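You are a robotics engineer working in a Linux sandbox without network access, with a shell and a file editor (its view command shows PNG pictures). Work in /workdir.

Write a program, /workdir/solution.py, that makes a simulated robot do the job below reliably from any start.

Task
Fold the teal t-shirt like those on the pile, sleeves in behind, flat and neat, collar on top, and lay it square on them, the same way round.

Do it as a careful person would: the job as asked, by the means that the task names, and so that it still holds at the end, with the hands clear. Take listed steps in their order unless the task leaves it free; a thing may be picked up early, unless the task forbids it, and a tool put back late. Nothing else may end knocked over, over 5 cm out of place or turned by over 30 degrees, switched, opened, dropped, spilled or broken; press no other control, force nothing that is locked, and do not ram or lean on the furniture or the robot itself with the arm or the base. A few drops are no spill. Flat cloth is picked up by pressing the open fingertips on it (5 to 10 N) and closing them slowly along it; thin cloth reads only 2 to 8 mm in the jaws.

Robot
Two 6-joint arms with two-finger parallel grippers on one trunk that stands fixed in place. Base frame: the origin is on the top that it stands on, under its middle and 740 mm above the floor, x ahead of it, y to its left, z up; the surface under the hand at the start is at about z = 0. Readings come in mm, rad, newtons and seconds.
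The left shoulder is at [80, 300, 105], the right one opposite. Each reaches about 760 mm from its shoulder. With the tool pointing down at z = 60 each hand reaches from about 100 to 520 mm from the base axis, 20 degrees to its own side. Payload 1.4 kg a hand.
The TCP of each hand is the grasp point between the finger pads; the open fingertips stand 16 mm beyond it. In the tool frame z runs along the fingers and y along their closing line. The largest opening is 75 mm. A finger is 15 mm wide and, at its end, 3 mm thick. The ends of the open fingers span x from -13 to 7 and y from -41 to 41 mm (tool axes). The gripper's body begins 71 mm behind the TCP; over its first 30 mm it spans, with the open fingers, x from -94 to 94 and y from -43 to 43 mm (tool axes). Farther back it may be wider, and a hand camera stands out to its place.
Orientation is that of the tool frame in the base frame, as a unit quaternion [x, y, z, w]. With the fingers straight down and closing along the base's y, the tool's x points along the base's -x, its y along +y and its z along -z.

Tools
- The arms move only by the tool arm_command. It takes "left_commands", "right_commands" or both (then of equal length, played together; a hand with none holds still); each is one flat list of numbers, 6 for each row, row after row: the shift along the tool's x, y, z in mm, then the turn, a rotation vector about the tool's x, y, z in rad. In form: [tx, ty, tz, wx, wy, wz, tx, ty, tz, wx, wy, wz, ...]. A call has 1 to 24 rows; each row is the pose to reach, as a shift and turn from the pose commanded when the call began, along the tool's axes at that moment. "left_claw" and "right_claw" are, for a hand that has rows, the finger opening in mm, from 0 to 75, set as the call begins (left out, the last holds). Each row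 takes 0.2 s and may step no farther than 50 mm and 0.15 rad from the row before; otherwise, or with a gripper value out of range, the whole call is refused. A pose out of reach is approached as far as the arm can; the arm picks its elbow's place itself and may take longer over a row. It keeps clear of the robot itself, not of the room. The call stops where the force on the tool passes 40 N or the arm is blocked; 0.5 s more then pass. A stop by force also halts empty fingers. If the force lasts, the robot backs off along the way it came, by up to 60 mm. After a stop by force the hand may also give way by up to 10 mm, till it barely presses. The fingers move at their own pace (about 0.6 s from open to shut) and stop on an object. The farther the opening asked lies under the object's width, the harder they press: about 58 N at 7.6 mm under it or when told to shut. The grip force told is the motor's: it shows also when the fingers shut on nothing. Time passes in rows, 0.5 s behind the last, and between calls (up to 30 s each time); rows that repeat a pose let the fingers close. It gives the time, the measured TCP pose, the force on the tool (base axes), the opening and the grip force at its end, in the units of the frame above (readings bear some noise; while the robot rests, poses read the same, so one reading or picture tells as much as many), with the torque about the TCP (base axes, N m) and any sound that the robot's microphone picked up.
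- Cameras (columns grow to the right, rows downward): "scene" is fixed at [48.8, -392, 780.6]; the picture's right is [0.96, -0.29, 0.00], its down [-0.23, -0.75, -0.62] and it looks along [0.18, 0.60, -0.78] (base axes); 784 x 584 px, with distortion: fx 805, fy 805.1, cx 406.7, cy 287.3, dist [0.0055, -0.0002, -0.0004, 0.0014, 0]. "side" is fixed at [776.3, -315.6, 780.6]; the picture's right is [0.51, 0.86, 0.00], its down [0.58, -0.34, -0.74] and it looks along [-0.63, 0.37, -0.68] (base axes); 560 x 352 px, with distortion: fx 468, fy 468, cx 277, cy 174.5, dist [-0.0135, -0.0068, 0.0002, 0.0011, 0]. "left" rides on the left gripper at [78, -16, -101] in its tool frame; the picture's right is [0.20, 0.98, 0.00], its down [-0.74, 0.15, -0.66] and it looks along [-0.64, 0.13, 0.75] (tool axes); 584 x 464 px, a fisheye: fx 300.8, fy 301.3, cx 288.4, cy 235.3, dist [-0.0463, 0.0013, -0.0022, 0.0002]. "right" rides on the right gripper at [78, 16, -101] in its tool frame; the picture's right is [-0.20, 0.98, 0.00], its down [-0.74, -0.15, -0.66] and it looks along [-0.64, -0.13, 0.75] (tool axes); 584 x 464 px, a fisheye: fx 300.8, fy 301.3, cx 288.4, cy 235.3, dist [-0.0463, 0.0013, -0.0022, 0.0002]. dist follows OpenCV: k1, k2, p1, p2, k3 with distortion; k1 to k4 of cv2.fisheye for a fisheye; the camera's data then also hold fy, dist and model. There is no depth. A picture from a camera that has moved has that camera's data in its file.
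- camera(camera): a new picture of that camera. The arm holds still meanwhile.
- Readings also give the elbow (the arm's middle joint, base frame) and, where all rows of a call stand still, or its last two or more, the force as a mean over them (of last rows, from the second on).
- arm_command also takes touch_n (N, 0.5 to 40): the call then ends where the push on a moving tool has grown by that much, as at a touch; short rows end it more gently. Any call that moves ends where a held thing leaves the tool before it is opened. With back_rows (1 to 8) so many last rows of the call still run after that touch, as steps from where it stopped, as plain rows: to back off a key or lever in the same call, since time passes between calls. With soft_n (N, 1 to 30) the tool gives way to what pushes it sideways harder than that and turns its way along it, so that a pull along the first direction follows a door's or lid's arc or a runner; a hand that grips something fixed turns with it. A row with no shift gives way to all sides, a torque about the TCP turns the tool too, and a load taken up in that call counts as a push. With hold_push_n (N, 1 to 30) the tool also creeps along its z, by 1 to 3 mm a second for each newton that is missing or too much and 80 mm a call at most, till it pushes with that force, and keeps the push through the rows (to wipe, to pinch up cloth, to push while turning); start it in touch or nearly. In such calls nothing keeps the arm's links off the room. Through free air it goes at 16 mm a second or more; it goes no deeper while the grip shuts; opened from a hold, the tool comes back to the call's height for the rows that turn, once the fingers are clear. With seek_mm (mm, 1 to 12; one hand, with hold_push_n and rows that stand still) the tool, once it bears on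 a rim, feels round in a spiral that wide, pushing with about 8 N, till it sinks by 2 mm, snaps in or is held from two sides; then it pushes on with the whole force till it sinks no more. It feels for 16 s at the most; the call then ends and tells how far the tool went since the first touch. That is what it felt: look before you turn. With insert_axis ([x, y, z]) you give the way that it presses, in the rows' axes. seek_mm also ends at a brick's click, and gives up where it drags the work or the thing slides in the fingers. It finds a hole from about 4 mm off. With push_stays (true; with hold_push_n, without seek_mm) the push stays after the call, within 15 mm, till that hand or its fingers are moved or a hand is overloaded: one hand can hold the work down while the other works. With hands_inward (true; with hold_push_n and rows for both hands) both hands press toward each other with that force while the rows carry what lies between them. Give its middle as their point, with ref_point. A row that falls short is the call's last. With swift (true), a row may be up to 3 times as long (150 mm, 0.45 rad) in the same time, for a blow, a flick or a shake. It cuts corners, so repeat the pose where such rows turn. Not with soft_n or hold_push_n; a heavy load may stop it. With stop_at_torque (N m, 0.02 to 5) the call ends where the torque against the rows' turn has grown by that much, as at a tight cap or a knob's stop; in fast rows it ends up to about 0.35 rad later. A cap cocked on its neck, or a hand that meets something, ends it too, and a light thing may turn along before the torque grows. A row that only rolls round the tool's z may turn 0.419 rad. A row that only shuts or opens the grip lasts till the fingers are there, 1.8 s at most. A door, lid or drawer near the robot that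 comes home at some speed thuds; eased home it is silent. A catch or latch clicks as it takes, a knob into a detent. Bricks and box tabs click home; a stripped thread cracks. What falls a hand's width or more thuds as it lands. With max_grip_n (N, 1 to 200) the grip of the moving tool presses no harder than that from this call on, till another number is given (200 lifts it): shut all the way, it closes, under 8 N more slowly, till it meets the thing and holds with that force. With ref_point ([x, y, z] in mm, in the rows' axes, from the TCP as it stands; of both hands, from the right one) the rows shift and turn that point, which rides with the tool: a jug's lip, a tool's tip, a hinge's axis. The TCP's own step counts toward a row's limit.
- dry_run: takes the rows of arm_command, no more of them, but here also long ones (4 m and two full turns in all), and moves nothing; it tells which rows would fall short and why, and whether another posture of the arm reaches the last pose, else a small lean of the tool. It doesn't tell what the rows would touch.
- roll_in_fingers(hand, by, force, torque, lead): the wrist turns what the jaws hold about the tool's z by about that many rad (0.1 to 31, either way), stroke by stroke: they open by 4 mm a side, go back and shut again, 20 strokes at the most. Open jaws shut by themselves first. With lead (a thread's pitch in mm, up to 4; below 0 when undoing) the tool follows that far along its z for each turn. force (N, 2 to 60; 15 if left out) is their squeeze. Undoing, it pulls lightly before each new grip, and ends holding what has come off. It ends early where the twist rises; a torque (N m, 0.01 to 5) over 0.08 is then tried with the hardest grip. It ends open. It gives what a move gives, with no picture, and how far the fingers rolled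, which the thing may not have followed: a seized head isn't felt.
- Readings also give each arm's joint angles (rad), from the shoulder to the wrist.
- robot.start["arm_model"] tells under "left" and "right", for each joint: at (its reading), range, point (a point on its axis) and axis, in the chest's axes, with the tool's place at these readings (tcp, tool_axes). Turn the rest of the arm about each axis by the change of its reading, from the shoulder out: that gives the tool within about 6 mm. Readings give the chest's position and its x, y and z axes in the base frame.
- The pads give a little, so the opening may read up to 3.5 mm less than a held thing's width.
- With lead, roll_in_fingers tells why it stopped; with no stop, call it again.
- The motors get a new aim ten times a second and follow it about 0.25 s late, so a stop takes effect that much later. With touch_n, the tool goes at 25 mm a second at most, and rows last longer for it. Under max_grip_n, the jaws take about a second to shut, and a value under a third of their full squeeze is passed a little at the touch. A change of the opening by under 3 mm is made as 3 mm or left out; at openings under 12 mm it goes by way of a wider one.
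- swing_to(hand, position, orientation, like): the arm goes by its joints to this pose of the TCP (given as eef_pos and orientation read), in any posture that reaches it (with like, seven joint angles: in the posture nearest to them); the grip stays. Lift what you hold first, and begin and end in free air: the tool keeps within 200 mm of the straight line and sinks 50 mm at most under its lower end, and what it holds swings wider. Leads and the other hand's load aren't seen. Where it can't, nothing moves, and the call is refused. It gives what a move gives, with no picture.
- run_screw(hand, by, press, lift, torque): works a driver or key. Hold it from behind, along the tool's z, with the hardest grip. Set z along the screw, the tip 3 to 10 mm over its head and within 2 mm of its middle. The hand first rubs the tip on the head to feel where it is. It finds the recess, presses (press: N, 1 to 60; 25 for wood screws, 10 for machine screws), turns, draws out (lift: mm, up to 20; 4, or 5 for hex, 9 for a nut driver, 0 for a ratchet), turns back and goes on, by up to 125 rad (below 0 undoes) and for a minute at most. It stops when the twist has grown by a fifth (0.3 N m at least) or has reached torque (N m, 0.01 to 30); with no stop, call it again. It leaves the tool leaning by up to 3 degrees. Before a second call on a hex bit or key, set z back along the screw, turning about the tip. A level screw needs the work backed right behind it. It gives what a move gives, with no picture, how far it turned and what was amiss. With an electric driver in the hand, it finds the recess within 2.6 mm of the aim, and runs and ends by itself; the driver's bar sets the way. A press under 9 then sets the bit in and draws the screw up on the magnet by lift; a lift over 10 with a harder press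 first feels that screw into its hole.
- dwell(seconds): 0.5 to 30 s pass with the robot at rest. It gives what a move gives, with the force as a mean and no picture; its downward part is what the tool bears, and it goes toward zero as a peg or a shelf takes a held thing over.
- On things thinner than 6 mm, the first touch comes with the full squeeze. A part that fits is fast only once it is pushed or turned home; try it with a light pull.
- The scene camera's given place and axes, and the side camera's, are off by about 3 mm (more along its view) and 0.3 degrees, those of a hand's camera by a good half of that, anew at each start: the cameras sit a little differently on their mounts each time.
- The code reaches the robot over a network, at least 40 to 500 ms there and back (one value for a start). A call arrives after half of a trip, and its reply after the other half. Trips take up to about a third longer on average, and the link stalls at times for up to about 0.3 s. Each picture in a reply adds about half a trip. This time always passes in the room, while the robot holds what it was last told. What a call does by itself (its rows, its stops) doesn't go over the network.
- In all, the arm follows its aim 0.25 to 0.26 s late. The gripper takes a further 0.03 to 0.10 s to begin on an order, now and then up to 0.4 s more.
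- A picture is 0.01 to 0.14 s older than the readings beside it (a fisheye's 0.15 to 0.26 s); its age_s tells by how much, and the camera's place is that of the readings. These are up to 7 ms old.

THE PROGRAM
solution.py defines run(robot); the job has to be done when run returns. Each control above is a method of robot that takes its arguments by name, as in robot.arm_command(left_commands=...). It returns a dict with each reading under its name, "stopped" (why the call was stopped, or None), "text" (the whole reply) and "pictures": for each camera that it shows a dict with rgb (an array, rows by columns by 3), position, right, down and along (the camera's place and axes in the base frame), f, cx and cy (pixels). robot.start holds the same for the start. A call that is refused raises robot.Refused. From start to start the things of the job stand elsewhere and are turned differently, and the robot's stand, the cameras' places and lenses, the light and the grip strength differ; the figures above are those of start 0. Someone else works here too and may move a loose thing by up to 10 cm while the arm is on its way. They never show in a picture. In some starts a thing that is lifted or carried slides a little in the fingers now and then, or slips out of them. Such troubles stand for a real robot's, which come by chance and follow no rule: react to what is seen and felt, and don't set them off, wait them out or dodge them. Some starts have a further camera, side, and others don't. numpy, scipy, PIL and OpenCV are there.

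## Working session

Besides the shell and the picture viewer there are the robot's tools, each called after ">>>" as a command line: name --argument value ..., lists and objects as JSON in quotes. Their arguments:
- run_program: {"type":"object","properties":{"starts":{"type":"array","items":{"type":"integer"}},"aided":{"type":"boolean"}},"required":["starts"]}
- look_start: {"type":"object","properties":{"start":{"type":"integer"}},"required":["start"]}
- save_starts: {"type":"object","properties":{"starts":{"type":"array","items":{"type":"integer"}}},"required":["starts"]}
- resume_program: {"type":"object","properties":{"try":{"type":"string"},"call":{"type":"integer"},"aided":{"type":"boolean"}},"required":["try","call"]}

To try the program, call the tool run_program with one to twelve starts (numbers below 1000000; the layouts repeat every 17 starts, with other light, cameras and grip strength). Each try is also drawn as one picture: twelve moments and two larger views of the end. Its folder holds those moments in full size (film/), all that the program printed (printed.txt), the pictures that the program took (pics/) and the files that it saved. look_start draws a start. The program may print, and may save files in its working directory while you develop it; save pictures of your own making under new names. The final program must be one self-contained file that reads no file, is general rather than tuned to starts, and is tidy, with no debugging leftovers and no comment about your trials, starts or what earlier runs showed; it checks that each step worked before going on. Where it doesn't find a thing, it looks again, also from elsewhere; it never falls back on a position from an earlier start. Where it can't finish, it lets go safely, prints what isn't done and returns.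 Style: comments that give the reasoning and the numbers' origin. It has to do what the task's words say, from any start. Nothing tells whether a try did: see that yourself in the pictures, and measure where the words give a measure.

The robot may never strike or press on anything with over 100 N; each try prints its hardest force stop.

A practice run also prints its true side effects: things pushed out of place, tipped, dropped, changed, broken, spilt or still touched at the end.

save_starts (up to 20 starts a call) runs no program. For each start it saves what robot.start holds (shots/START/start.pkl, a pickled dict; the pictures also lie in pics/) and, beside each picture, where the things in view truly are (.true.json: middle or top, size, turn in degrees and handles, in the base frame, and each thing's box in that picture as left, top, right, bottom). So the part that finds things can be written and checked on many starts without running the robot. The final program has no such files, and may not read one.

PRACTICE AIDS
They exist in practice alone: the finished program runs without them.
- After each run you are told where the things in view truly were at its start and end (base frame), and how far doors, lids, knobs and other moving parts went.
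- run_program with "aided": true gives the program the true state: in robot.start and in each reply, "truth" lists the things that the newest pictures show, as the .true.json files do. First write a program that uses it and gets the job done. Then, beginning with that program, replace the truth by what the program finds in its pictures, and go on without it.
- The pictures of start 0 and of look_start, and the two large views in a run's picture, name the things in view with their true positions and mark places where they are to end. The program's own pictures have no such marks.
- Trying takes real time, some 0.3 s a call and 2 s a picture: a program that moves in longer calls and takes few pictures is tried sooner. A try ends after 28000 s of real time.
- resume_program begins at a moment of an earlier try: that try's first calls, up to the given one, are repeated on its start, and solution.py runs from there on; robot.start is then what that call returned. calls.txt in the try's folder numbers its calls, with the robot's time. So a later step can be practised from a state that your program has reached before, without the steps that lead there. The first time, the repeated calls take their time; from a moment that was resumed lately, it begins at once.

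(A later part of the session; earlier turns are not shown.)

```bash
cd /workdir/dev; ls -la; wc -l p*.py e10.py e11.py; cat p1_base.py
```

```text
total 19148
drwxr-xr-x 2 agent agent    4096 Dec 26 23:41 .
drwxr-xr-x 8 agent agent    4096 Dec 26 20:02 ..
-rw-r--r-- 1 agent agent    2670 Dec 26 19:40 base0.py
-rw-r--r-- 1 agent agent   58954 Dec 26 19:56 cal.pkl
-rw-r--r-- 1 agent agent    2923 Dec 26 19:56 cal.py
-rw-r--r-- 1 agent agent    2169 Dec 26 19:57 cal2.py
-rw-r--r-- 1 agent agent    1044 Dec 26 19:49 cam.py
-rw-r--r-- 1 agent agent    2161 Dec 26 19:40 e1.py
-rw-r--r-- 1 agent agent    9499 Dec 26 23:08 e10.py
-rw-r--r-- 1 agent agent    8310 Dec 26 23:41 e11.py
-rw-r--r-- 1 agent agent    1169 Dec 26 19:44 e2.py
-rw-r--r-- 1 agent agent    1350 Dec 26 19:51 e3.py
-rw-r--r-- 1 agent agent     917 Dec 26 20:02 e4.py
-rw-r--r-- 1 agent agent    6337 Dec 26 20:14 e5.py
-rw-r--r-- 1 agent agent    5627 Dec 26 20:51 e6.py
-rw-r--r-- 1 agent agent    7401 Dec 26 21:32 e7.py
-rw-r--r-- 1 agent agent    1520 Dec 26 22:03 e8.py
-rw-r--r-- 1 agent agent    8572 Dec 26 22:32 e9.py
-rw-r--r-- 1 agent agent     389 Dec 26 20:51 err7.pkl
-rw-r--r-- 1 agent agent 4106466 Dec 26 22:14 fb.pkl
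-rw-r--r-- 1 agent agent     586 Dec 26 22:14 fit2.py
-rw-r--r-- 1 agent agent    1853 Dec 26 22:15 fit3.py
-rw-r--r-- 1 agent agent    3053 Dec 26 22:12 fitballs.py
-rw-r--r-- 1 agent agent    2126 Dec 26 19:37 kin.py
-rw-r--r-- 1 agent agent    1202 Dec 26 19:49 lay.py
-rw-r--r-- 1 agent agent     112 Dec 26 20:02 mk.sh
-rw-r--r-- 1 agent agent    2850 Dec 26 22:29 mock.py
-rw-r--r-- 1 agent agent     950 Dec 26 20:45 ms.py
-rw-r--r-- 1 agent agent     890 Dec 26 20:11 off.py
-rw-r--r-- 1 agent agent   11604 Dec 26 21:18 old_p1.txt
-rw-r--r-- 1 agent agent   17296 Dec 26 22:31 p1_base.py
-rw-r--r-- 1 agent agent   11671 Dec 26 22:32 p2_see.py
-rw-r--r-- 1 agent agent    4810 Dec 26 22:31 p3_cloth.py
-rw-r--r-- 1 agent agent    1472 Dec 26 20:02 p8_dev.py
-rw-r--r-- 1 agent agent     396 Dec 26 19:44 ps.py
-rw-r--r-- 1 agent agent     964 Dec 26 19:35 sheet.py
-rw-r--r-- 1 agent agent 2812890 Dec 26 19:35 sheet_right.png
-rw-r--r-- 1 agent agent 2888750 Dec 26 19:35 sheet_scene.png
-rw-r--r-- 1 agent agent 2593028 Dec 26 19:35 sheet_side.png
-rw-r--r-- 1 agent agent     997 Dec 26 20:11 t1.py
-rw-r--r-- 1 agent agent    1092 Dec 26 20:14 t2.py
-rw-r--r-- 1 agent agent     372 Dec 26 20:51 t3.py
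-rw-r--r-- 1 agent agent    1527 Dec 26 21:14 t4.py
-rw-r--r-- 1 agent agent     509 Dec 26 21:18 t5.py
-rw-r--r-- 1 agent agent     943 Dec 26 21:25 t6.py
-rw-r--r-- 1 agent agent     890 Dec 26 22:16 t7.py
-rw-r--r-- 1 agent agent    1232 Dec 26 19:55 tpl.py
-rw-r--r-- 1 agent agent 2510309 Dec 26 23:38 v.png
-rw-r--r-- 1 agent agent 1960460 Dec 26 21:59 v1.png
-rw-r--r-- 1 agent agent 2414521 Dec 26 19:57 v2.png
  348 p1_base.py
  214 p2_see.py
   87 p3_cloth.py
   28 p8_dev.py
    8 ps.py
  118 e10.py
  105 e11.py
  908 total
import cv2
import numpy as np
from scipy.spatial import cKDTree
from scipy.spatial.transform import Rotation

HANDS = ("left", "right")
UP = np.array([0.0, 0.0, 1.0])
TIP = 16.0          # the fingertips stand this far beyond the TCP (robot's data)
rad = np.radians


class GiveUp(Exception):
    """A step failed and can't be put right."""


# ---------------------------------------------------------------- geometry
# A pose is (point between the fingertips, tool axes as columns), in mm in the base frame.
# Most functions also take arrays of vectors or poses.

def rot(w):
    w = np.asarray(w, float)
    return Rotation.from_rotvec(w.reshape(-1, 3)).as_matrix().reshape(w.shape + (3,))


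def rotvec(R):
    return Rotation.from_matrix(R.reshape(-1, 3, 3)).as_rotvec().reshape(R.shape[:-1])


def length(v):
    return np.linalg.norm(v, axis=-1)


def unit(v):
    return np.asarray(v, float) / length(v)[..., None]


def heading(yaw):
    return np.stack([np.cos(yaw), np.sin(yaw), np.zeros_like(yaw, float)], -1)


def bearing(v):
    return np.arctan2(v[..., 1], v[..., 0])


def wrap(a):
    return (a + np.pi) % (2 * np.pi) - np.pi


def tool(yaw, pitch=0.0, roll=0.0):
    """Fingers down with the hand's camera looking along yaw and the jaws closing across it;
    pitch swings the tips forward, roll swings them to the left."""
    return rot([0, 0, yaw]) @ rot([roll, 0, 0]) @ rot([0, -pitch, 0]) @ np.diag([-1.0, 1.0, -1.0])


def between(a, b, t):
    return a[0] + (b[0] - a[0]) * t, a[1] @ rot(t * rotvec(a[1].T @ b[1]))


def raised(pose, z):
    return pose[0] + z * UP, pose[1]


class Frame:
    """A place and heading on the table: u runs towards the collar, v to the left of it."""

    def __init__(self, origin, yaw):
        self.origin = np.array([origin[0], origin[1], 0.0])
        self.yaw = float(wrap(yaw))
        self.u, self.v = heading(self.yaw), heading(self.yaw + np.pi / 2)

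    def at(self, u, v, z=0.0):
        return self.origin + u * self.u + v * self.v + z * UP

    def local(self, points):
        d = np.asarray(points, float)[..., :2] - self.origin[:2]
        return np.stack([d @ self.u[:2], d @ self.v[:2]], -1)

    def moved(self, u=0.0, v=0.0, turn=0.0, about=0.0):
        """This frame turned about its point (about, 0), then shifted along its present axes."""
        return Frame(self.at(about + u, v) - about * heading(self.yaw + turn), self.yaw + turn)

    def __repr__(self):
        return "(%.0f, %.0f, %.1f deg)" % (*self.origin[:2], np.degrees(self.yaw))


# ---------------------------------------------------------------- arms

class Arm:
    """One arm's kinematics, and how its true pose differs from the one that it reads."""

    # The error's parameters: six joint offsets (rad), the sag of joints 2 to 4 (rad per N m)
    # and a shift (mm). Means and spreads are those of a calibration against a known outline.
    ERROR_MEAN = np.array([0, -.02, .02, 0, 0, 0, .0023, -.003, .008, 0, 0, 0])
    ERROR_SPREAD = np.array([.012, .02, .03, .05, .04, .05, .001, .003, .004, 10, 6, 5])
    STIFFNESS = np.array([80, 80, 80, 30, 10, 10]) * 1e3    # N mm per rad, from pressing on the top
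    # The arm as balls: link (upper arm, forearm, two of the wrist, hand), place along and across
    # it, radius. Fitted to where dry_run says that the arms would meet, to about 15 mm.
    BALLS = np.array([[0, 77, -7, 46], [0, 174, 4, 36], [0, 257, 18, 52], [1, 50, 40, 52], [1, 128, 36, 29],
                      [1, 186, 36, 29], [1, 267, -4, 43], [2, 68, 82, 28], [3, -17, -16, 26], [3, 37, -4, 26],
                      [4, -3, -15, 12], [4, -3, -63, 20], [4, -65, -125, 26], [4, 15, -130, 18], [4, 85, -130, 18]])

    def __init__(self, name, start):
        model = start["arm_model"][name]
        self.name, self.side = name, 1 if name == "left" else -1
        self.used = [i for i, a in enumerate(model["axis"]) if length(a) > 0.5]
        chest = np.array(start["chest position"])
        self.q0 = np.array(model["at"])[self.used]
        self.limits = np.array(model["range"])[self.used]
        self.points = np.array(model["point"])[self.used] + chest
        self.axes = unit(np.array(model["axis"])[self.used])
        self.R0 = Rotation.from_matrix(np.array(model["tool_axes"]).T).as_matrix()
        self.tip0 = np.array(model["tcp"]) + chest + TIP * self.R0[:, 2]
        self.base = self.points[0] * [1, 1, 0]
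        # the axes of the last two joints meet in the wrist point, which stays in the arm's plane
        wrist = self.points[5] + self.axes[5] * ((self.points[4] - self.points[5]) @ self.axes[5])
        self.wrist = self.R0.T @ (wrist - self.tip0)
        self.links = length(np.diff([*self.points[1:4], wrist], axis=0))
        self.shoulder = complex(np.hypot(*(self.points[1] - self.base)[:2]), self.points[1][2])
        self.zero = 0.0
        self.zero = self.q0 - self.solve((self.tip0, self.R0))
        self.error = self.ERROR_MEAN.copy()
        self.park = self.base + [230, self.side * 20, 150], tool(self.side * 0.09)     # out of the way
        self.read(start)
        self.aim = self.reading         # the commanded pose, as the motors count

    def read(self, reply):
        R = Rotation.from_quat(reply[self.name + "_orientation"]).as_matrix()
        self.reading = (np.array(reply[self.name + "_eef_pos"]) + TIP * R[:, 2], R)
        self.q = np.array(reply[self.name + "_joint angles"])[self.used]
        self.gap = reply[self.name + "_finger_gap"]
        self.force = np.array(reply[self.name + "_force"])

    def forward(self, q):
        """Tip, tool axes, and each joint's point and axis at these angles."""
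        R, t = np.tile(np.eye(3), q.shape[:-1] + (1, 1)), 0.0
        points, axes = [], []
        for i in range(6):
            points.append(R @ self.points[i] + t)
            axes.append(R @ self.axes[i])
            R = R @ rot(self.axes[i] * (q[..., i, None] - self.q0[i]))
            t = points[i] - R @ self.points[i]
        return R @ self.tip0 + t, R @ self.R0, np.stack(points, -2), np.stack(axes, -2)

    def solve(self, pose):
        """Joint angles for a pose, with the elbow up. Places in the arm's plane are complex
        numbers, reach + i height."""
        tip, R = pose
        wrist = tip + R @ self.wrist
        azimuth = bearing(wrist - self.base)
        out, normal = heading(azimuth), heading(azimuth + np.pi / 2)
        z = R[..., 2]
        hand = np.exp(1j * np.arctan2(z[..., 2], (z * out).sum(-1)))
        upper, fore, last = self.links
        joint = ((wrist - self.base) * out).sum(-1) + 1j * wrist[..., 2] - last * hand
        d = joint - self.shoulder
        bend = np.arccos(np.clip((abs(d) ** 2 - upper ** 2 - fore ** 2) / (2 * upper * fore), -1, 1))
        rise = np.angle(d) + np.angle(upper + fore * np.exp(1j * bend))
        hinge = out * -hand.imag[..., None] + UP * hand.real[..., None]      # the fifth joint's axis
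        q = np.stack([-azimuth, -rise, bend, rise - bend - np.angle(hand),
                      np.arcsin(np.clip((z * normal).sum(-1), -1, 1)),
                      np.arctan2(-(hinge * R[..., 1]).sum(-1), -(hinge * R[..., 0]).sum(-1))], -1)
        q[..., [0, 4, 5]] *= self.side      # the right arm is the left one's mirror image
        return q + self.zero

    def error_map(self, q):
        """The linear map from the error's parameters to the hand's (shift at the origin, turn)."""
        tip, _, points, axes = self.forward(q)
        p, a = np.moveaxis(points, -2, 0), np.moveaxis(axes, -2, 0)
        # rough masses (kg) of upper arm, forearm, wrist and gripper, for the joints' loads
        links = [((p[1] + p[2]) / 2, 1.4, 1), ((p[2] + p[3]) / 2, 1.0, 2), (p[4], 0.5, 3), ((p[5] + tip) / 2, 0.8, 5)]
        load = np.stack([sum(m * (np.cross(c - p[j], -9.8e-3 * UP) * a[j]).sum(-1) for c, m, on in links if on >= j)
                         for j in (1, 2, 3)], -1)
        screws = np.concatenate([np.cross(points, axes), axes], -1).swapaxes(-1, -2)
        shift = np.broadcast_to(np.eye(6)[:, :3], screws.shape[:-1] + (3,))
        return np.concatenate([screws, screws[..., 1:4] * load[..., None, :], shift], -1)

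    def corrected(self, pose, q, sign=1):
        """A read pose made true (sign 1), or a true one as the motors would read it (-1)."""
        e = sign * self.error_map(q) @ self.error
        return pose[0] + e[..., :3] + np.cross(e[..., 3:], pose[0]), rot(e[..., 3:]) @ pose[1]

    @property
    def pose(self):
        return self.corrected(self.reading, self.q)

    def for_motors(self, pose):
        return self.corrected(pose, self.solve(pose), -1)

    def reaches(self, pose):
        """Whether the true pose can be taken with every joint 5 degrees from its end, and the
        elbow bent by 35 degrees: nearer to straight, the arm follows its aim badly."""
        q = self.solve((pose[0] - self.error[9:], pose[1])) - self.error[:6]
        margin = rad(np.array([5, 5, 5, 5, 5, 5]))
        inside = (q > self.limits[:, 0] + margin) & (q < self.limits[:, 1] - margin)
        return inside.all(-1) & (q[..., 2] - self.zero[2] > rad(35))

    def leaned(self, points, plain):
        """The tool axes for a way, each leaning away from the arm's foot as little as its reach
        needs; the leans; and whether all is in reach. Plain may hold several sets of axes."""
        leans = rad(np.arange(0, 61, 6))
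        hinge = unit(np.cross(points - self.base, UP))
        tried = rot(hinge[:, None] * leans[:, None]) @ plain[..., None, :, :]
        good = self.reaches((points[:, None], tried))
        need = leans[good.argmax(-1)]
        way = np.r_[0, np.cumsum(length(np.diff(points, axis=0)))]
        lean = (need[..., None, :] - abs(way - way[:, None]) * rad(0.25)).max(-1)     # a degree in 4 mm at most
        return rot(hinge * lean[..., None]) @ plain, lean, good.any(-1).all(-1)

    def eased(self, pose):
        return pose[0], self.leaned(pose[0][None], pose[1][None])[0][0]

    def balls(self, aim):
        """The middles of the arm's balls at an aim: as the motors count, and as they truly lie."""
        q = self.solve(aim)
        tip, R, points, axes = self.forward(q)
        joints = [points[..., 1, :], points[..., 2, :], points[..., 3, :], tip + R @ self.wrist]
        links = [(a, unit(b - a), np.cross(unit(b - a), axes[..., 1, :])) for a, b in zip(joints, joints[1:])]
        links += [(joints[3], R[..., 2], links[2][2]), (tip, R[..., 0], R[..., 2])]
        read = np.stack([links[k][0] + x * links[k][1] + y * links[k][2] for k, x, y, _ in self.BALLS], -2)
        e = (self.error_map(q) @ self.error)[..., None, :]
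        off = e[..., :3] + np.cross(e[..., 3:], read)
        return np.stack([read, read + off * np.minimum(self.BALLS[:, :1] + 1, 3) / 3], -3)

    def free(self, balls):
        """The least gap from balls to the mast, which leans back by 0.3 above its foot, and from
        the hand's to the arm's own foot and upper arm."""
        x, y, z = np.moveaxis(balls, -1, 0)
        mast = np.hypot(x + 0.3 * np.maximum(z - 80, 0), y) - self.BALLS[:, 3] - 40
        own = [length(balls[..., -5:, :] - p) - self.BALLS[-5:, 3] - 65
               for p in (self.base + 45 * UP, self.points[1], balls[..., :1, :], balls[..., 1:2, :])]
        return np.concatenate([mast, *own], -1).min((-1, -2))

    def pressing(self, pose, newtons):
        """The aim that makes the soft joints press straight down while the hand is at that pose."""
        tip, R = self.for_motors(pose)
        _, _, points, axes = self.forward(self.solve((tip, R)))
        J = np.cross(axes, tip - points)
        dq = J @ (-newtons * UP) / self.STIFFNESS
        return tip + dq @ J, rot(dq @ axes) @ R


def apart(a, b):
    """The least gap between both arms' balls."""
    radii = Arm.BALLS[:, 3]
    return (length(a[..., :, None, :] - b[..., None, :, :]) - radii[:, None] - radii).min((-1, -2, -3))


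class Robot:
    """Moves the hands through true poses; keeps track of what the arms were told."""

    def __init__(self, robot):
        self.robot = robot
        self.arms = {h: Arm(h, robot.start) for h in HANDS}
        self.fixed = [c for c in robot.start["pictures"] if c not in HANDS]
        self.reply = robot.start

    def commands(self, aims):
        call = {}
        for h, rows in aims.items():
            tip, R = self.arms[h].aim
            call[h + "_commands"] = [float(x) for p, Q in rows
                                     for x in (*(R.T @ (p - TIP * Q[:, 2] - tip + TIP * R[:, 2])), *rotvec(R.T @ Q))]
        return call

    def play(self, aims, claws=None, **options):
        """Run rows of aims (as the motors count). True if all were run to their end."""
        for first in range(0, len(next(iter(aims.values()))), 24):
            part = {h: rows[first:first + 24] for h, rows in aims.items()}
            jaws = {h + "_claw": float(claws[h]) for h in part if claws and h in claws and first == 0}
            self.reply = self.robot.arm_command(**self.commands(part), **jaws, **options)
            whole = not self.reply["stopped"] and "out of reach" not in self.reply["text"]
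            for h, arm in self.arms.items():
                arm.read(self.reply)
                if h in part:
                    arm.aim = part[h][-1] if whole else arm.reading
            if not whole:
                note("cut short:", self.reply["stopped"], [l for l in self.reply["text"].split("\n") if "reach" in l])
                return False
        return True

    def rows(self, ways, step):
        """Straight rows through each hand's true waypoints, the hands keeping in step."""
        aims = {h: [self.arms[h].aim] + [self.arms[h].for_motors(pose) for pose in way] for h, way in ways.items()}
        rows = {h: [] for h in ways}
        for k in range(len(next(iter(ways.values())))):
            legs = {h: aims[h][k:k + 2] for h in ways}
            n = max(int(np.ceil(max(length(b[0] - a[0]) / step, length(rotvec(a[1].T @ b[1])) / 0.14, 1e-3)))
                    for a, b in legs.values())
            for h, (a, b) in legs.items():
                rows[h] += [between(a, b, (i + 1) / n) for i in range(n)]
        return rows

    def move(self, ways, step=40.0, claws=None, rest=0, **options):
        rows = self.rows(ways, step)
        return self.play({h: r + r[-1:] * rest for h, r in rows.items()}, claws, **options)

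    def hold(self, hands, rows=1, claws=None, **options):
        return self.play({h: [self.arms[h].aim] * rows for h in hands}, claws, **options)

    def sweep(self, legs):
        """Rows that take each hand by its joints from one aim to another: in reach throughout."""
        ends = {h: [self.arms[h].solve(aim) for aim in leg] for h, leg in legs.items()}
        ways = {h: self.arms[h].forward(np.linspace(*ends[h], 41))[:2] for h in legs}
        n = int(max(max(length(np.diff(tips - TIP * R[..., 2], axis=0)).max() / 47,
                        length(rotvec(R[1:] @ R[:-1].swapaxes(1, 2))).max() / 0.14)
                    for tips, R in ways.values()) * 40) + 1
        return {h: list(zip(*self.arms[h].forward(np.linspace(*ends[h], n + 1)[1:-1])[:2])) + [legs[h][1]]
                if n > 1 else [legs[h][1]] for h in legs}

    def room(self, rows):
        """The least gap that rows leave between the arms, to the mast, and over cloth and pile."""
        balls = []
        for h, arm in self.arms.items():
            tips, turns = zip(*rows.get(h, [arm.aim]))
            balls.append(arm.balls((np.array(tips), np.array(turns))))
        low = min(min(p[2] for p, _ in way) - min(way[0][0][2], way[-1][0][2], 90) + 15 for way in rows.values())
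        return min(apart(*balls).min(), low, *(arm.free(b).min() for arm, b in zip(self.arms.values(), balls)))

    def travel(self, goals, claws=None):
        """Take empty hands to true poses, straight or with one or both first drawing back."""
        now = {h: self.arms[h].aim for h in goals}
        aims = {h: self.arms[h].for_motors(pose) for h, pose in goals.items()}
        back = {h: self.arms[h].for_motors(self.arms[h].park) for h in goals}
        high = {h: self.arms[h].eased(raised(between(now[h], aims[h], 0.5), 70)) for h in goals}
        vias = [[], [high], *([{**now, h: back[h]}, {**aims, h: back[h]}] for h in goals), [back]]
        best = (-np.inf, None)
        for via in vias:
            stops = [now, *via, aims]
            legs = [self.sweep({h: (a[h], b[h]) for h in goals}) for a, b in zip(stops, stops[1:])]
            rows = {h: [row for leg in legs for row in leg[h]] for h in goals}
            gap = self.room(rows)
            if gap > best[0]:
                best = (gap, rows)
            if gap > min(15, self.room({h: [aims[h]] for h in goals}) - 2, self.room({h: [now[h]] for h in goals}) - 2):
                break
        whole = self.play(best[1], claws)
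        self.settle(goals)
        return whole

    def settle(self, hands):
        """In free air a lasting gap between aim and reading is sag or lost count: take it over."""
        for h in hands:
            arm = self.arms[h]
            arm.aim = between(arm.aim, arm.reading, 0.5)

    def look(self, camera):
        picture = self.robot.camera(camera=camera)["pictures"][camera]
        return View(picture, self.arms.get(camera))
```

```bash
cd /workdir/dev; cat p2_see.py; cat p3_cloth.py; cat p8_dev.py; cat mk.sh
```

```text
# ---------------------------------------------------------------- seeing

class View:
    """A picture, sorted into teal cloth, yellow cloth and bare top, with its camera."""

    def __init__(self, picture, arm=None):
        self.picture, self.arm = picture, arm
        self.place = np.array(picture["position"], float)
        self.axes = np.array([picture[k] for k in ("right", "down", "along")], float)
        self.error_map = arm.error_map(arm.q) if arm else None
        self.own = np.zeros(6)      # this picture's own shift and turn, beyond its arm's error
        r, g, b = cv2.split(cv2.GaussianBlur(picture["rgb"].astype(np.float32), (0, 0), 0.8))
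        total = r + g + b + 30      # the 30 keeps the grain of dark parts from counting as colour
        # Shares of the brightness hold under shadows and exposure. Green less red: teal 0.1 to
        # 0.3, the top -0.08 to -0.2, the robot near 0. Green less blue: yellow over 0.2.
        self.green, self.warm, self.bright = (g - r) / total, (g - b) / total, total
        self.teal = (self.green > 0.06) & (self.warm > -0.05) & (total > 95)
        self.yellow = (self.warm + self.green > 0.125) & (self.green < 0.02) & (total > 150)
        self.bare = (self.green < -0.055) & (self.warm + self.green < 0.07) & (total > 110)

    def camera(self):
        """The camera's true place and axes."""
        e = self.own.copy()
        if self.arm:
            a = self.error_map @ self.arm.error
            e += np.r_[a[:3] + np.cross(a[3:], self.place), a[3:]]
        return self.place + e[:3], self.axes @ rot(e[3:]).T

    def lens(self, x, y, z):
        """Directions in the camera's axes to pixels."""
        p = self.picture
        k = p.get("dist", np.zeros(5))
        if p.get("model") == "fisheye":
            r = np.hypot(x, y)
            t = np.arctan2(r, z)
            s = t * (1 + t**2 * (k[0] + t**2 * (k[1] + t**2 * (k[2] + t**2 * k[3])))) / np.maximum(r, 1e-9)
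            a, b, seen = x * s, y * s, t < 1.04      # the lens's circle ends at about 61 degrees
        else:
            x, y = x / np.maximum(z, 1e-3), y / np.maximum(z, 1e-3)
            r = np.minimum(x * x + y * y, 2.0)
            s = 1 + r * (k[0] + r * (k[1] + r * k[4]))
            a = x * s + 2 * k[2] * x * y + k[3] * (r + 2 * x * x)
            b = y * s + 2 * k[3] * x * y + k[2] * (r + 2 * y * y)
            seen = r < 2.0
        return np.where(seen, p["f"] * a + p["cx"], -9), np.where(seen, p.get("fy", p["f"]) * b + p["cy"], -9)

    def rays(self, pixels):
        """Pixels to unit directions in the camera's axes."""
        p = self.picture
        K = np.array([[p["f"], 0, p["cx"]], [0, p.get("fy", p["f"]), p["cy"]], [0, 0, 1.0]])
        if len(pixels) == 0:
            return np.zeros((0, 3))
        undo = cv2.fisheye.undistortPoints if p.get("model") == "fisheye" else cv2.undistortPoints
        flat = undo(np.asarray(pixels, float)[:, None], K, np.asarray(p.get("dist", np.zeros(5)), float))[:, 0]
        d = np.c_[flat, np.ones(len(flat))]
        return d / np.linalg.norm(d, axis=1)[:, None]

    def sample(self, image, points):
        """The image's values where these points of the room appear; 0 outside the picture."""
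        place, axes = self.camera()
        x, y = self.lens(*np.moveaxis((points - place) @ axes.T, -1, 0))
        return cv2.remap(image.astype(np.float32), x.astype(np.float32), y.astype(np.float32), cv2.INTER_LINEAR)

    def ground(self, rays, z):
        """Where rays meet the level z."""
        place, axes = self.camera()
        d = rays @ axes
        return place + d * ((z - place[2]) / np.minimum(d[:, 2], -1e-3))[:, None]

    def rim(self, inside, core, outside):
        """Rays to the pixels where a colour ends against another (not where the robot hides it)."""
        def near(mask, size):
            return cv2.dilate(mask.astype(np.uint8), np.ones((size, size), np.uint8)) > 0
        core = cv2.morphologyEx(core.astype(np.uint8), cv2.MORPH_OPEN, np.ones((3, 3), np.uint8))
        rows, columns = np.nonzero(inside & near(~inside, 3) & near(core, 5) & near(outside, 7))
        rays = self.rays(np.c_[columns, rows])
        return rays[(rays @ self.camera()[1])[:, 2] < -0.35]     # flatter rays are too unsure

    def teal_rim(self):
        return self.rim(self.green > 0.02, self.teal, self.bare)


def grid(frame, u, v, z, cell):
    """Points of a level patch: rows go along u, columns along v."""
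    a, b = np.meshgrid(np.arange(*u, cell), np.arange(*v, cell), indexing="ij")
    return frame.origin + a[..., None] * frame.u + b[..., None] * frame.v + z * UP


def vote(views, points, colour):
    """For each point +1 where the views show that colour, -1 for another, 0 where none sees it.
    A view counts the more, the more steeply it looks down on the point."""
    total, weight = 0.0, 1e-3
    for view in views:
        d = points - view.camera()[0]
        steep = (d[..., 2] ** 2 / (d ** 2).sum(-1)) ** 2
        known = view.sample(view.teal | view.yellow | view.bare, points) * steep
        total = total + 2 * view.sample(getattr(view, colour), points) * steep - known
        weight = weight + known
    return total / weight


class Outline:
    """A closed outline, symmetric about u, given by its left half from bottom to top."""

    def __init__(self, half):
        self.corners = np.array([(u, -v) for u, v in half[::-1] if v] + list(half), float)
        points, normals = [], []
        for a, b in zip(self.corners, np.roll(self.corners, -1, 0)):
            n, t = int(np.linalg.norm(b - a)), unit(b - a)
            points += list(a + (b - a) * np.arange(n)[:, None] / n)
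            normals += [(-t[1], t[0])] * n
        self.points, self.normals, self.tree = np.array(points), np.array(normals), cKDTree(points)

    def offsets(self, local):
        """How far outside the outline points lie, its normals there, and their plain distance."""
        distance, i = self.tree.query(local)
        return ((local - self.points[i]) * self.normals[i]).sum(1), self.normals[i], distance

    def find(self, views, colour, z):
        """The rough frame in which the outline best covers that colour, in any direction."""
        cell, u, v = 8.0, (-300, 1000), (-1000, 800)
        seen = vote(views, grid(Frame((0, 0), 0), u, v, z, cell), colour).astype(np.float32)
        middle = self.corners.mean(0)
        half = int(np.linalg.norm(self.corners - middle, axis=1).max() / cell) + 2
        best = (-np.inf, None)
        for yaw in rad(np.arange(0, 360, 5)):
            turned = (self.corners - middle) @ rot([0, 0, yaw])[:2, :2].T / cell + half
            shape = np.zeros((2 * half + 1,) * 2, np.float32)
            cv2.fillPoly(shape, [np.round(turned[:, ::-1] * 16).astype(np.int32)], 1.0, shift=4)
            _, score, _, (j, i) = cv2.minMaxLoc(cv2.matchTemplate(seen, shape, cv2.TM_CCORR))
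            if score > best[0]:
                centre = Frame((u[0] + (i + half) * cell, v[0] + (j + half) * cell), yaw)
                best = (score, Frame(centre.at(*-middle), yaw), score / shape.sum())
        return best[1], best[2]


# The spread shirt (mm), measured in a fixed camera's picture, from the middle of its hem: hem
# corner, armpit, sleeve end, shoulder seam, collar and the back of the neck.
SHIRT = Outline([(0, 166), (261, 167), (246, 203), (336, 260), (397, 162), (436, 64), (448, 54),
                 (439, 44), (434, 24), (433, 0)])
CLOTH_Z = 4.0       # the height of the spread shirt's rim


def calibrate(views, arms, frame):
    """Fit the shirt's frame, both arms' errors and each picture's own small error together, so
    that the rims in all pictures fall on the outline. Gives the frame and each view's share of
    rim points within 5 mm of it."""
    rims = [v.teal_rim() for v in views]
    rims = [r[::len(r) // 250 + 1] for r in rims]
    first = {h: 3 + 12 * i for i, h in enumerate(HANDS)}
    size = 27 + 6 * len(views)
    # a fixed camera is good to 3 mm and 0.3 degrees (robot's data); a hand's adds its joints' play
    own = [[1.5] * 3 + [.007] * 3 if v.arm else [3.0] * 3 + [.005] * 3 for v in views]
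    spread = np.r_[1e3, 1e3, 10, Arm.ERROR_SPREAD, Arm.ERROR_SPREAD, np.ravel(own)]
    for tolerance in (30, 30, 20, 15, 10, 7, 5, 4, 3, 3, 3, 3):
        off = np.r_[0, 0, 0, np.ravel([arms[h].error - Arm.ERROR_MEAN for h in HANDS]),
                    np.ravel([v.own for v in views])]
        H, g, shares = np.diag(spread ** -2.0), -off / spread ** 2, []
        for k, (view, rays) in enumerate(zip(views, rims)):
            if len(rays) < 20:
                shares.append(None)
                continue
            points = view.ground(rays, CLOTH_Z)
            miss, n, distance = SHIRT.offsets(frame.local(points))
            n = n[:, :1] * frame.u + n[:, 1:] * frame.v
            d = points - view.camera()[0]
            pull = n - np.outer((n * d).sum(1) / d[:, 2], UP)   # the miss's change as the ray shifts
            J = np.zeros((len(miss), size))
            J[:, :2], J[:, 2] = -n[:, :2], -np.cross(points - frame.origin, n)[:, 2]
            J[:, 27 + 6 * k:33 + 6 * k] = np.c_[pull, np.cross(d, pull)]
            if view.arm:
                at = first[view.arm.name]
                J[:, at:at + 12] = np.c_[pull, np.cross(points, pull)] @ view.error_map
            # neighbouring rim points err alike: each is given 5 mm, more where the ray lies flat
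            weight = 1 / (25 * (pull ** 2).sum(1)) / (1 + (distance / tolerance) ** 2) ** 2
            H, g = H + J.T @ (J * weight[:, None]), g - J.T @ (weight * miss)
            shares.append(float(np.mean(distance < 5)))
        step = np.linalg.solve(H, g)
        frame = Frame(frame.origin[:2] + step[:2], frame.yaw + step[2])
        for h in HANDS:
            arms[h].error = arms[h].error + step[first[h]:first[h] + 12]
        for k, view in enumerate(views):
            view.own = view.own + step[27 + 6 * k:33 + 6 * k]
    return frame, shares


def look_pose(arm, azimuth, reach, z, spin=0.0, pitch=0.0):
    """A pose by its bearing from the arm's foot (degrees, towards the other arm) and distance."""
    yaw = -arm.side * rad(azimuth)
    return arm.base + reach * heading(yaw) + z * UP, tool(yaw - arm.side * rad(spin), rad(pitch))


def vantage(arm, points, lowest=130):
    """The pose from which a hand's camera looks most steeply down on all these points. The camera
    sits at (78, -16 on the left hand, -117) from the fingertips; it sees from 1 degree before the
    tool's axis up to the shut fingers, and 45 degrees to each side."""
    toward = bearing(points.mean(0) - arm.base)
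    reach, aside, z, lean, spin = (a.ravel() for a in np.meshgrid(
        np.arange(150, 560, 30), rad(np.arange(-24, 25, 8)), lowest + np.arange(0, 100, 30),
        rad(np.arange(0, 37, 9)), rad(np.arange(-90, 91, 30))))
    out = heading(toward + aside)
    tips = arm.base + reach[:, None] * out + z[:, None] * UP
    R = rot(lean[:, None] * np.cross(out, UP)) @ rot((toward + aside + spin)[:, None] * UP) @ tool(0.0)
    eye = np.array([78, -16 * arm.side, -117])
    rays = points - (tips + R @ eye)[:, None]
    x, y, ahead = np.moveaxis(rays @ R, -1, 0)
    beside, behind = eye[1] - eye[0] * y / np.minimum(x, -1), eye[2] - eye[0] * ahead / np.minimum(x, -1)
    seen = (x < -0.02 * ahead) & (abs(y) < ahead) & ((behind > 15) | (abs(beside) > 20 - 0.8 * behind) & (behind > -50))
    score = (seen * (1 - unit(rays)[..., 2])).mean(1) - 0.02 * abs(spin)
    order = np.argsort(-score * arm.reaches((tips, R)))[:200]
    best = order[np.argmax(arm.free(arm.balls((tips[order], R[order]))) > 20)]
    return tips[best], R[best]


# ---------------------------------------------------------------- planning

def dense(corners, step=25.0):
    """Points along a polygonal way; its first three coordinates measure the step."""
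    corners = np.array(corners, float)
    legs = [np.linspace(a, b, int(length((b - a)[:3]) / step) + 2)[1:] for a, b in zip(corners, corners[1:])]
    return np.vstack([corners[:1], *legs])


def hover(pose):
    """The pose from which a hand comes down to this one: 55 mm back, partly along its fingers."""
    return pose[0] - 35 * pose[1][..., 2] + 20 * UP, pose[1]


class Way:
    """One hand's poses from a pinch to its letting go, and how awkward they are."""

    def __init__(self, arm, points, axes, balls, cost):
        self.arm, self.poses, self.balls, self.cost = arm, list(zip(points, axes)), balls, cost


def ways(arm, points, line, turns):
    """The ways in which a hand can pinch at the first point, with both fingertips level and the
    jaws closing across the line, and then follow the points while it makes these turns."""
    options = [(line + flip + rad(skew), rad(pitch), 2 * abs(skew) + pitch ** 2 / (50 if pitch > 0 else 20))
               for flip in (0, np.pi) for skew in (0, -10, 10, -20, 20) for pitch in (-20, -10, 0, 10, 20, 28, 36)]
    grips, costs = np.array([tool(yaw, pitch) for yaw, pitch, _ in options]), np.array([o[2] for o in options])
    fit = arm.reaches((points[0], grips)) & arm.reaches(hover((points[0], grips)))
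    if not fit.any():
        return []
    axes, lean, whole = arm.leaned(points, rot(turns) @ grips[fit][:, None])
    axes[:, 0] = grips[fit]
    aims = arm.for_motors((points[::2], axes[:, ::2]))
    balls = arm.balls(aims)
    twist = abs(arm.solve(aims)[..., 5]).max(-1)
    costs = costs[fit] + np.degrees(lean[:, 0] + lean[:, -1] / 2 + lean.max(-1) / 4 + twist / 20)
    good = whole & (arm.free(balls).min(-1) > 10)
    return sorted((Way(arm, points, *way) for way in zip(axes[good], balls[good], costs[good])), key=lambda w: w.cost)


def pairs(arms, tracks, line, turns):
    """Ways for both hands along two tracks that keep the arms apart, the least awkward first."""
    both = []
    for hands in (HANDS, HANDS[::-1]):
        first = ways(arms[hands[0]], tracks[0], line, turns)
        second = ways(arms[hands[1]], tracks[1], line, turns) if first else []
        both += [(a, b) for a in first for b in second]
    for a, b in sorted(both, key=lambda pair: pair[0].cost + pair[1].cost):
        if apart(a.balls[0], b.balls[0]) > 20 and apart(a.balls, b.balls).min() > 20:
            yield a, b


def fold_tracks(ends, out, profile, spread=0.0, shift=0 * UP, turn=0.0):
    """The fingertips' tracks and the tools' turns for a fold. The profile's rows give, for the
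    middle between the pinches: its way towards the flap's side (out), its height, the tools'
    tilt in degrees, and its share of the shift and turn to the fold's new place."""
    middle, half = (ends[0] + ends[1]) / 2 * [1, 1, 0], (ends[1] - ends[0]) / 2
    far = length(shift) + abs(turn) * 200 + 1e-3
    way = dense([(s, share * far, z, tilt, min(k // 2, 1)) for k, (s, z, tilt, share) in enumerate(profile)], 28)
    back = np.array([np.sin(rad(way[-1, 3])), 0, np.cos(rad(way[-1, 3])), 0, 0])
    way = np.vstack([way, way[-1] + 15 * back, way[-1] + 40 * back + [0, 0, 15, 0, 0]])     # drawing out
    s, share, z, tilt, taut = way.T[..., None]
    spin = rot(share / far * turn * UP)
    tracks = [middle + share / far * shift + z * UP
              + (spin @ (s * out + side * (half + spread * taut * unit(half)))[..., None])[..., 0] for side in (-1, 1)]
    return tracks, bearing(half), rotvec(spin @ rot(rad(tilt) * np.cross(UP, out)))


def tow_way(grip, axis, goal, goal_axis, drawbar=198.0):
    """Where to lead the gripped corner, and the heading of the packet's axis on the way. Towed
    cloth follows like a trailer whose axle lies a drawbar behind the grip, so the axle is given
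    the gentlest cubic curve between its two places, and the grip runs ahead on its tangent."""
    a, b = grip + drawbar * heading(axis), goal + drawbar * heading(goal_axis)
    t = np.linspace(0, 1, 41)[:, None]
    handles = length(b - a) * np.arange(0.2, 1.0, 0.05)
    best = (np.inf,)
    for first in handles:
        for second in handles:
            p, q = a - first * heading(axis), b + second * heading(goal_axis)
            axle = (1 - t) ** 3 * a + 3 * t * (1 - t) ** 2 * p + 3 * t * t * (1 - t) * q + t ** 3 * b
            back = np.unwrap(bearing(-((1 - t) ** 2 * (p - a) + 2 * t * (1 - t) * (q - p) + t * t * (b - q))))
            hitch = np.arctan(drawbar * abs(np.diff(back)) / length(np.diff(axle, axis=0))).max()
            if hitch < best[0]:
                best = (hitch, axle - drawbar * heading(back), back)
    return best


import os, pickle, time
LOG=[]
def note(*a):
    print(*[np.round(x,1) if isinstance(x,(np.ndarray,float)) else x for x in a], flush=True)
def variant():
    return int(os.getcwd().split('start')[-1].split('_')[0])
def truth(bot):
    T=bot.robot.start.get('truth') if 'truth' not in bot.reply else bot.reply['truth']
    return {t['name']:t for t in T} if T else {}
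def true_frame(t):
    oc=np.array(t['own_corners']); hem=(oc[0]+oc[1])/2; u=np.array(t['neck'])-hem
    return Frame(hem,np.arctan2(u[1],u[0]))
def show(bot,tag):
    for h,a in bot.arms.items():
        note(' ',tag,h[0],'t',bot.reply['clock'],'tip',a.pose[0],'lag',a.reading[0]-a.aim[0],np.degrees(rotvec(a.reading[1]@a.aim[1].T)),'F',a.force,'gap',a.gap,bot.reply[h+'_grip_force'])
def topdown(views,frame,u=(-80,520),v=(-320,320),z=4,cell=1.):
    P=grid(frame,u,v,z,cell); tot=0; w=1e-9
    for vw in views:
        d=P-vw.camera()[0]; s=(d[...,2]**2/(d**2).sum(-1))**4/(d**2).sum(-1)*1e5*vw.picture['f']**2/9e4
        ok=(vw.bright>150)&((abs(vw.green)>.04)|(vw.warm>.12)|((vw.bright>560)&bool(vw.arm)))
        k=(vw.sample(ok,P)*s)**2
        tot=tot+vw.sample(vw.picture['rgb'],P)*k[...,None]; w=w+k
    im=(tot/w[...,None]).astype('u1')[::-1,::-1,::-1].copy()
    for a in np.arange(np.ceil(u[0]/50)*50,u[1],50):
        for b in np.arange(np.ceil(v[0]/50)*50,v[1],50): cv2.drawMarker(im,(int((v[1]-b)/cell)-1,int((u[1]-a)/cell)-1),(255,255,255) if a and b else (0,0,255),0,5)
    return im
cd /workdir; cat dev/p[1-8]_*.py dev/$1.py > solution.py; python3 -m py_compile solution.py && echo built; date
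```

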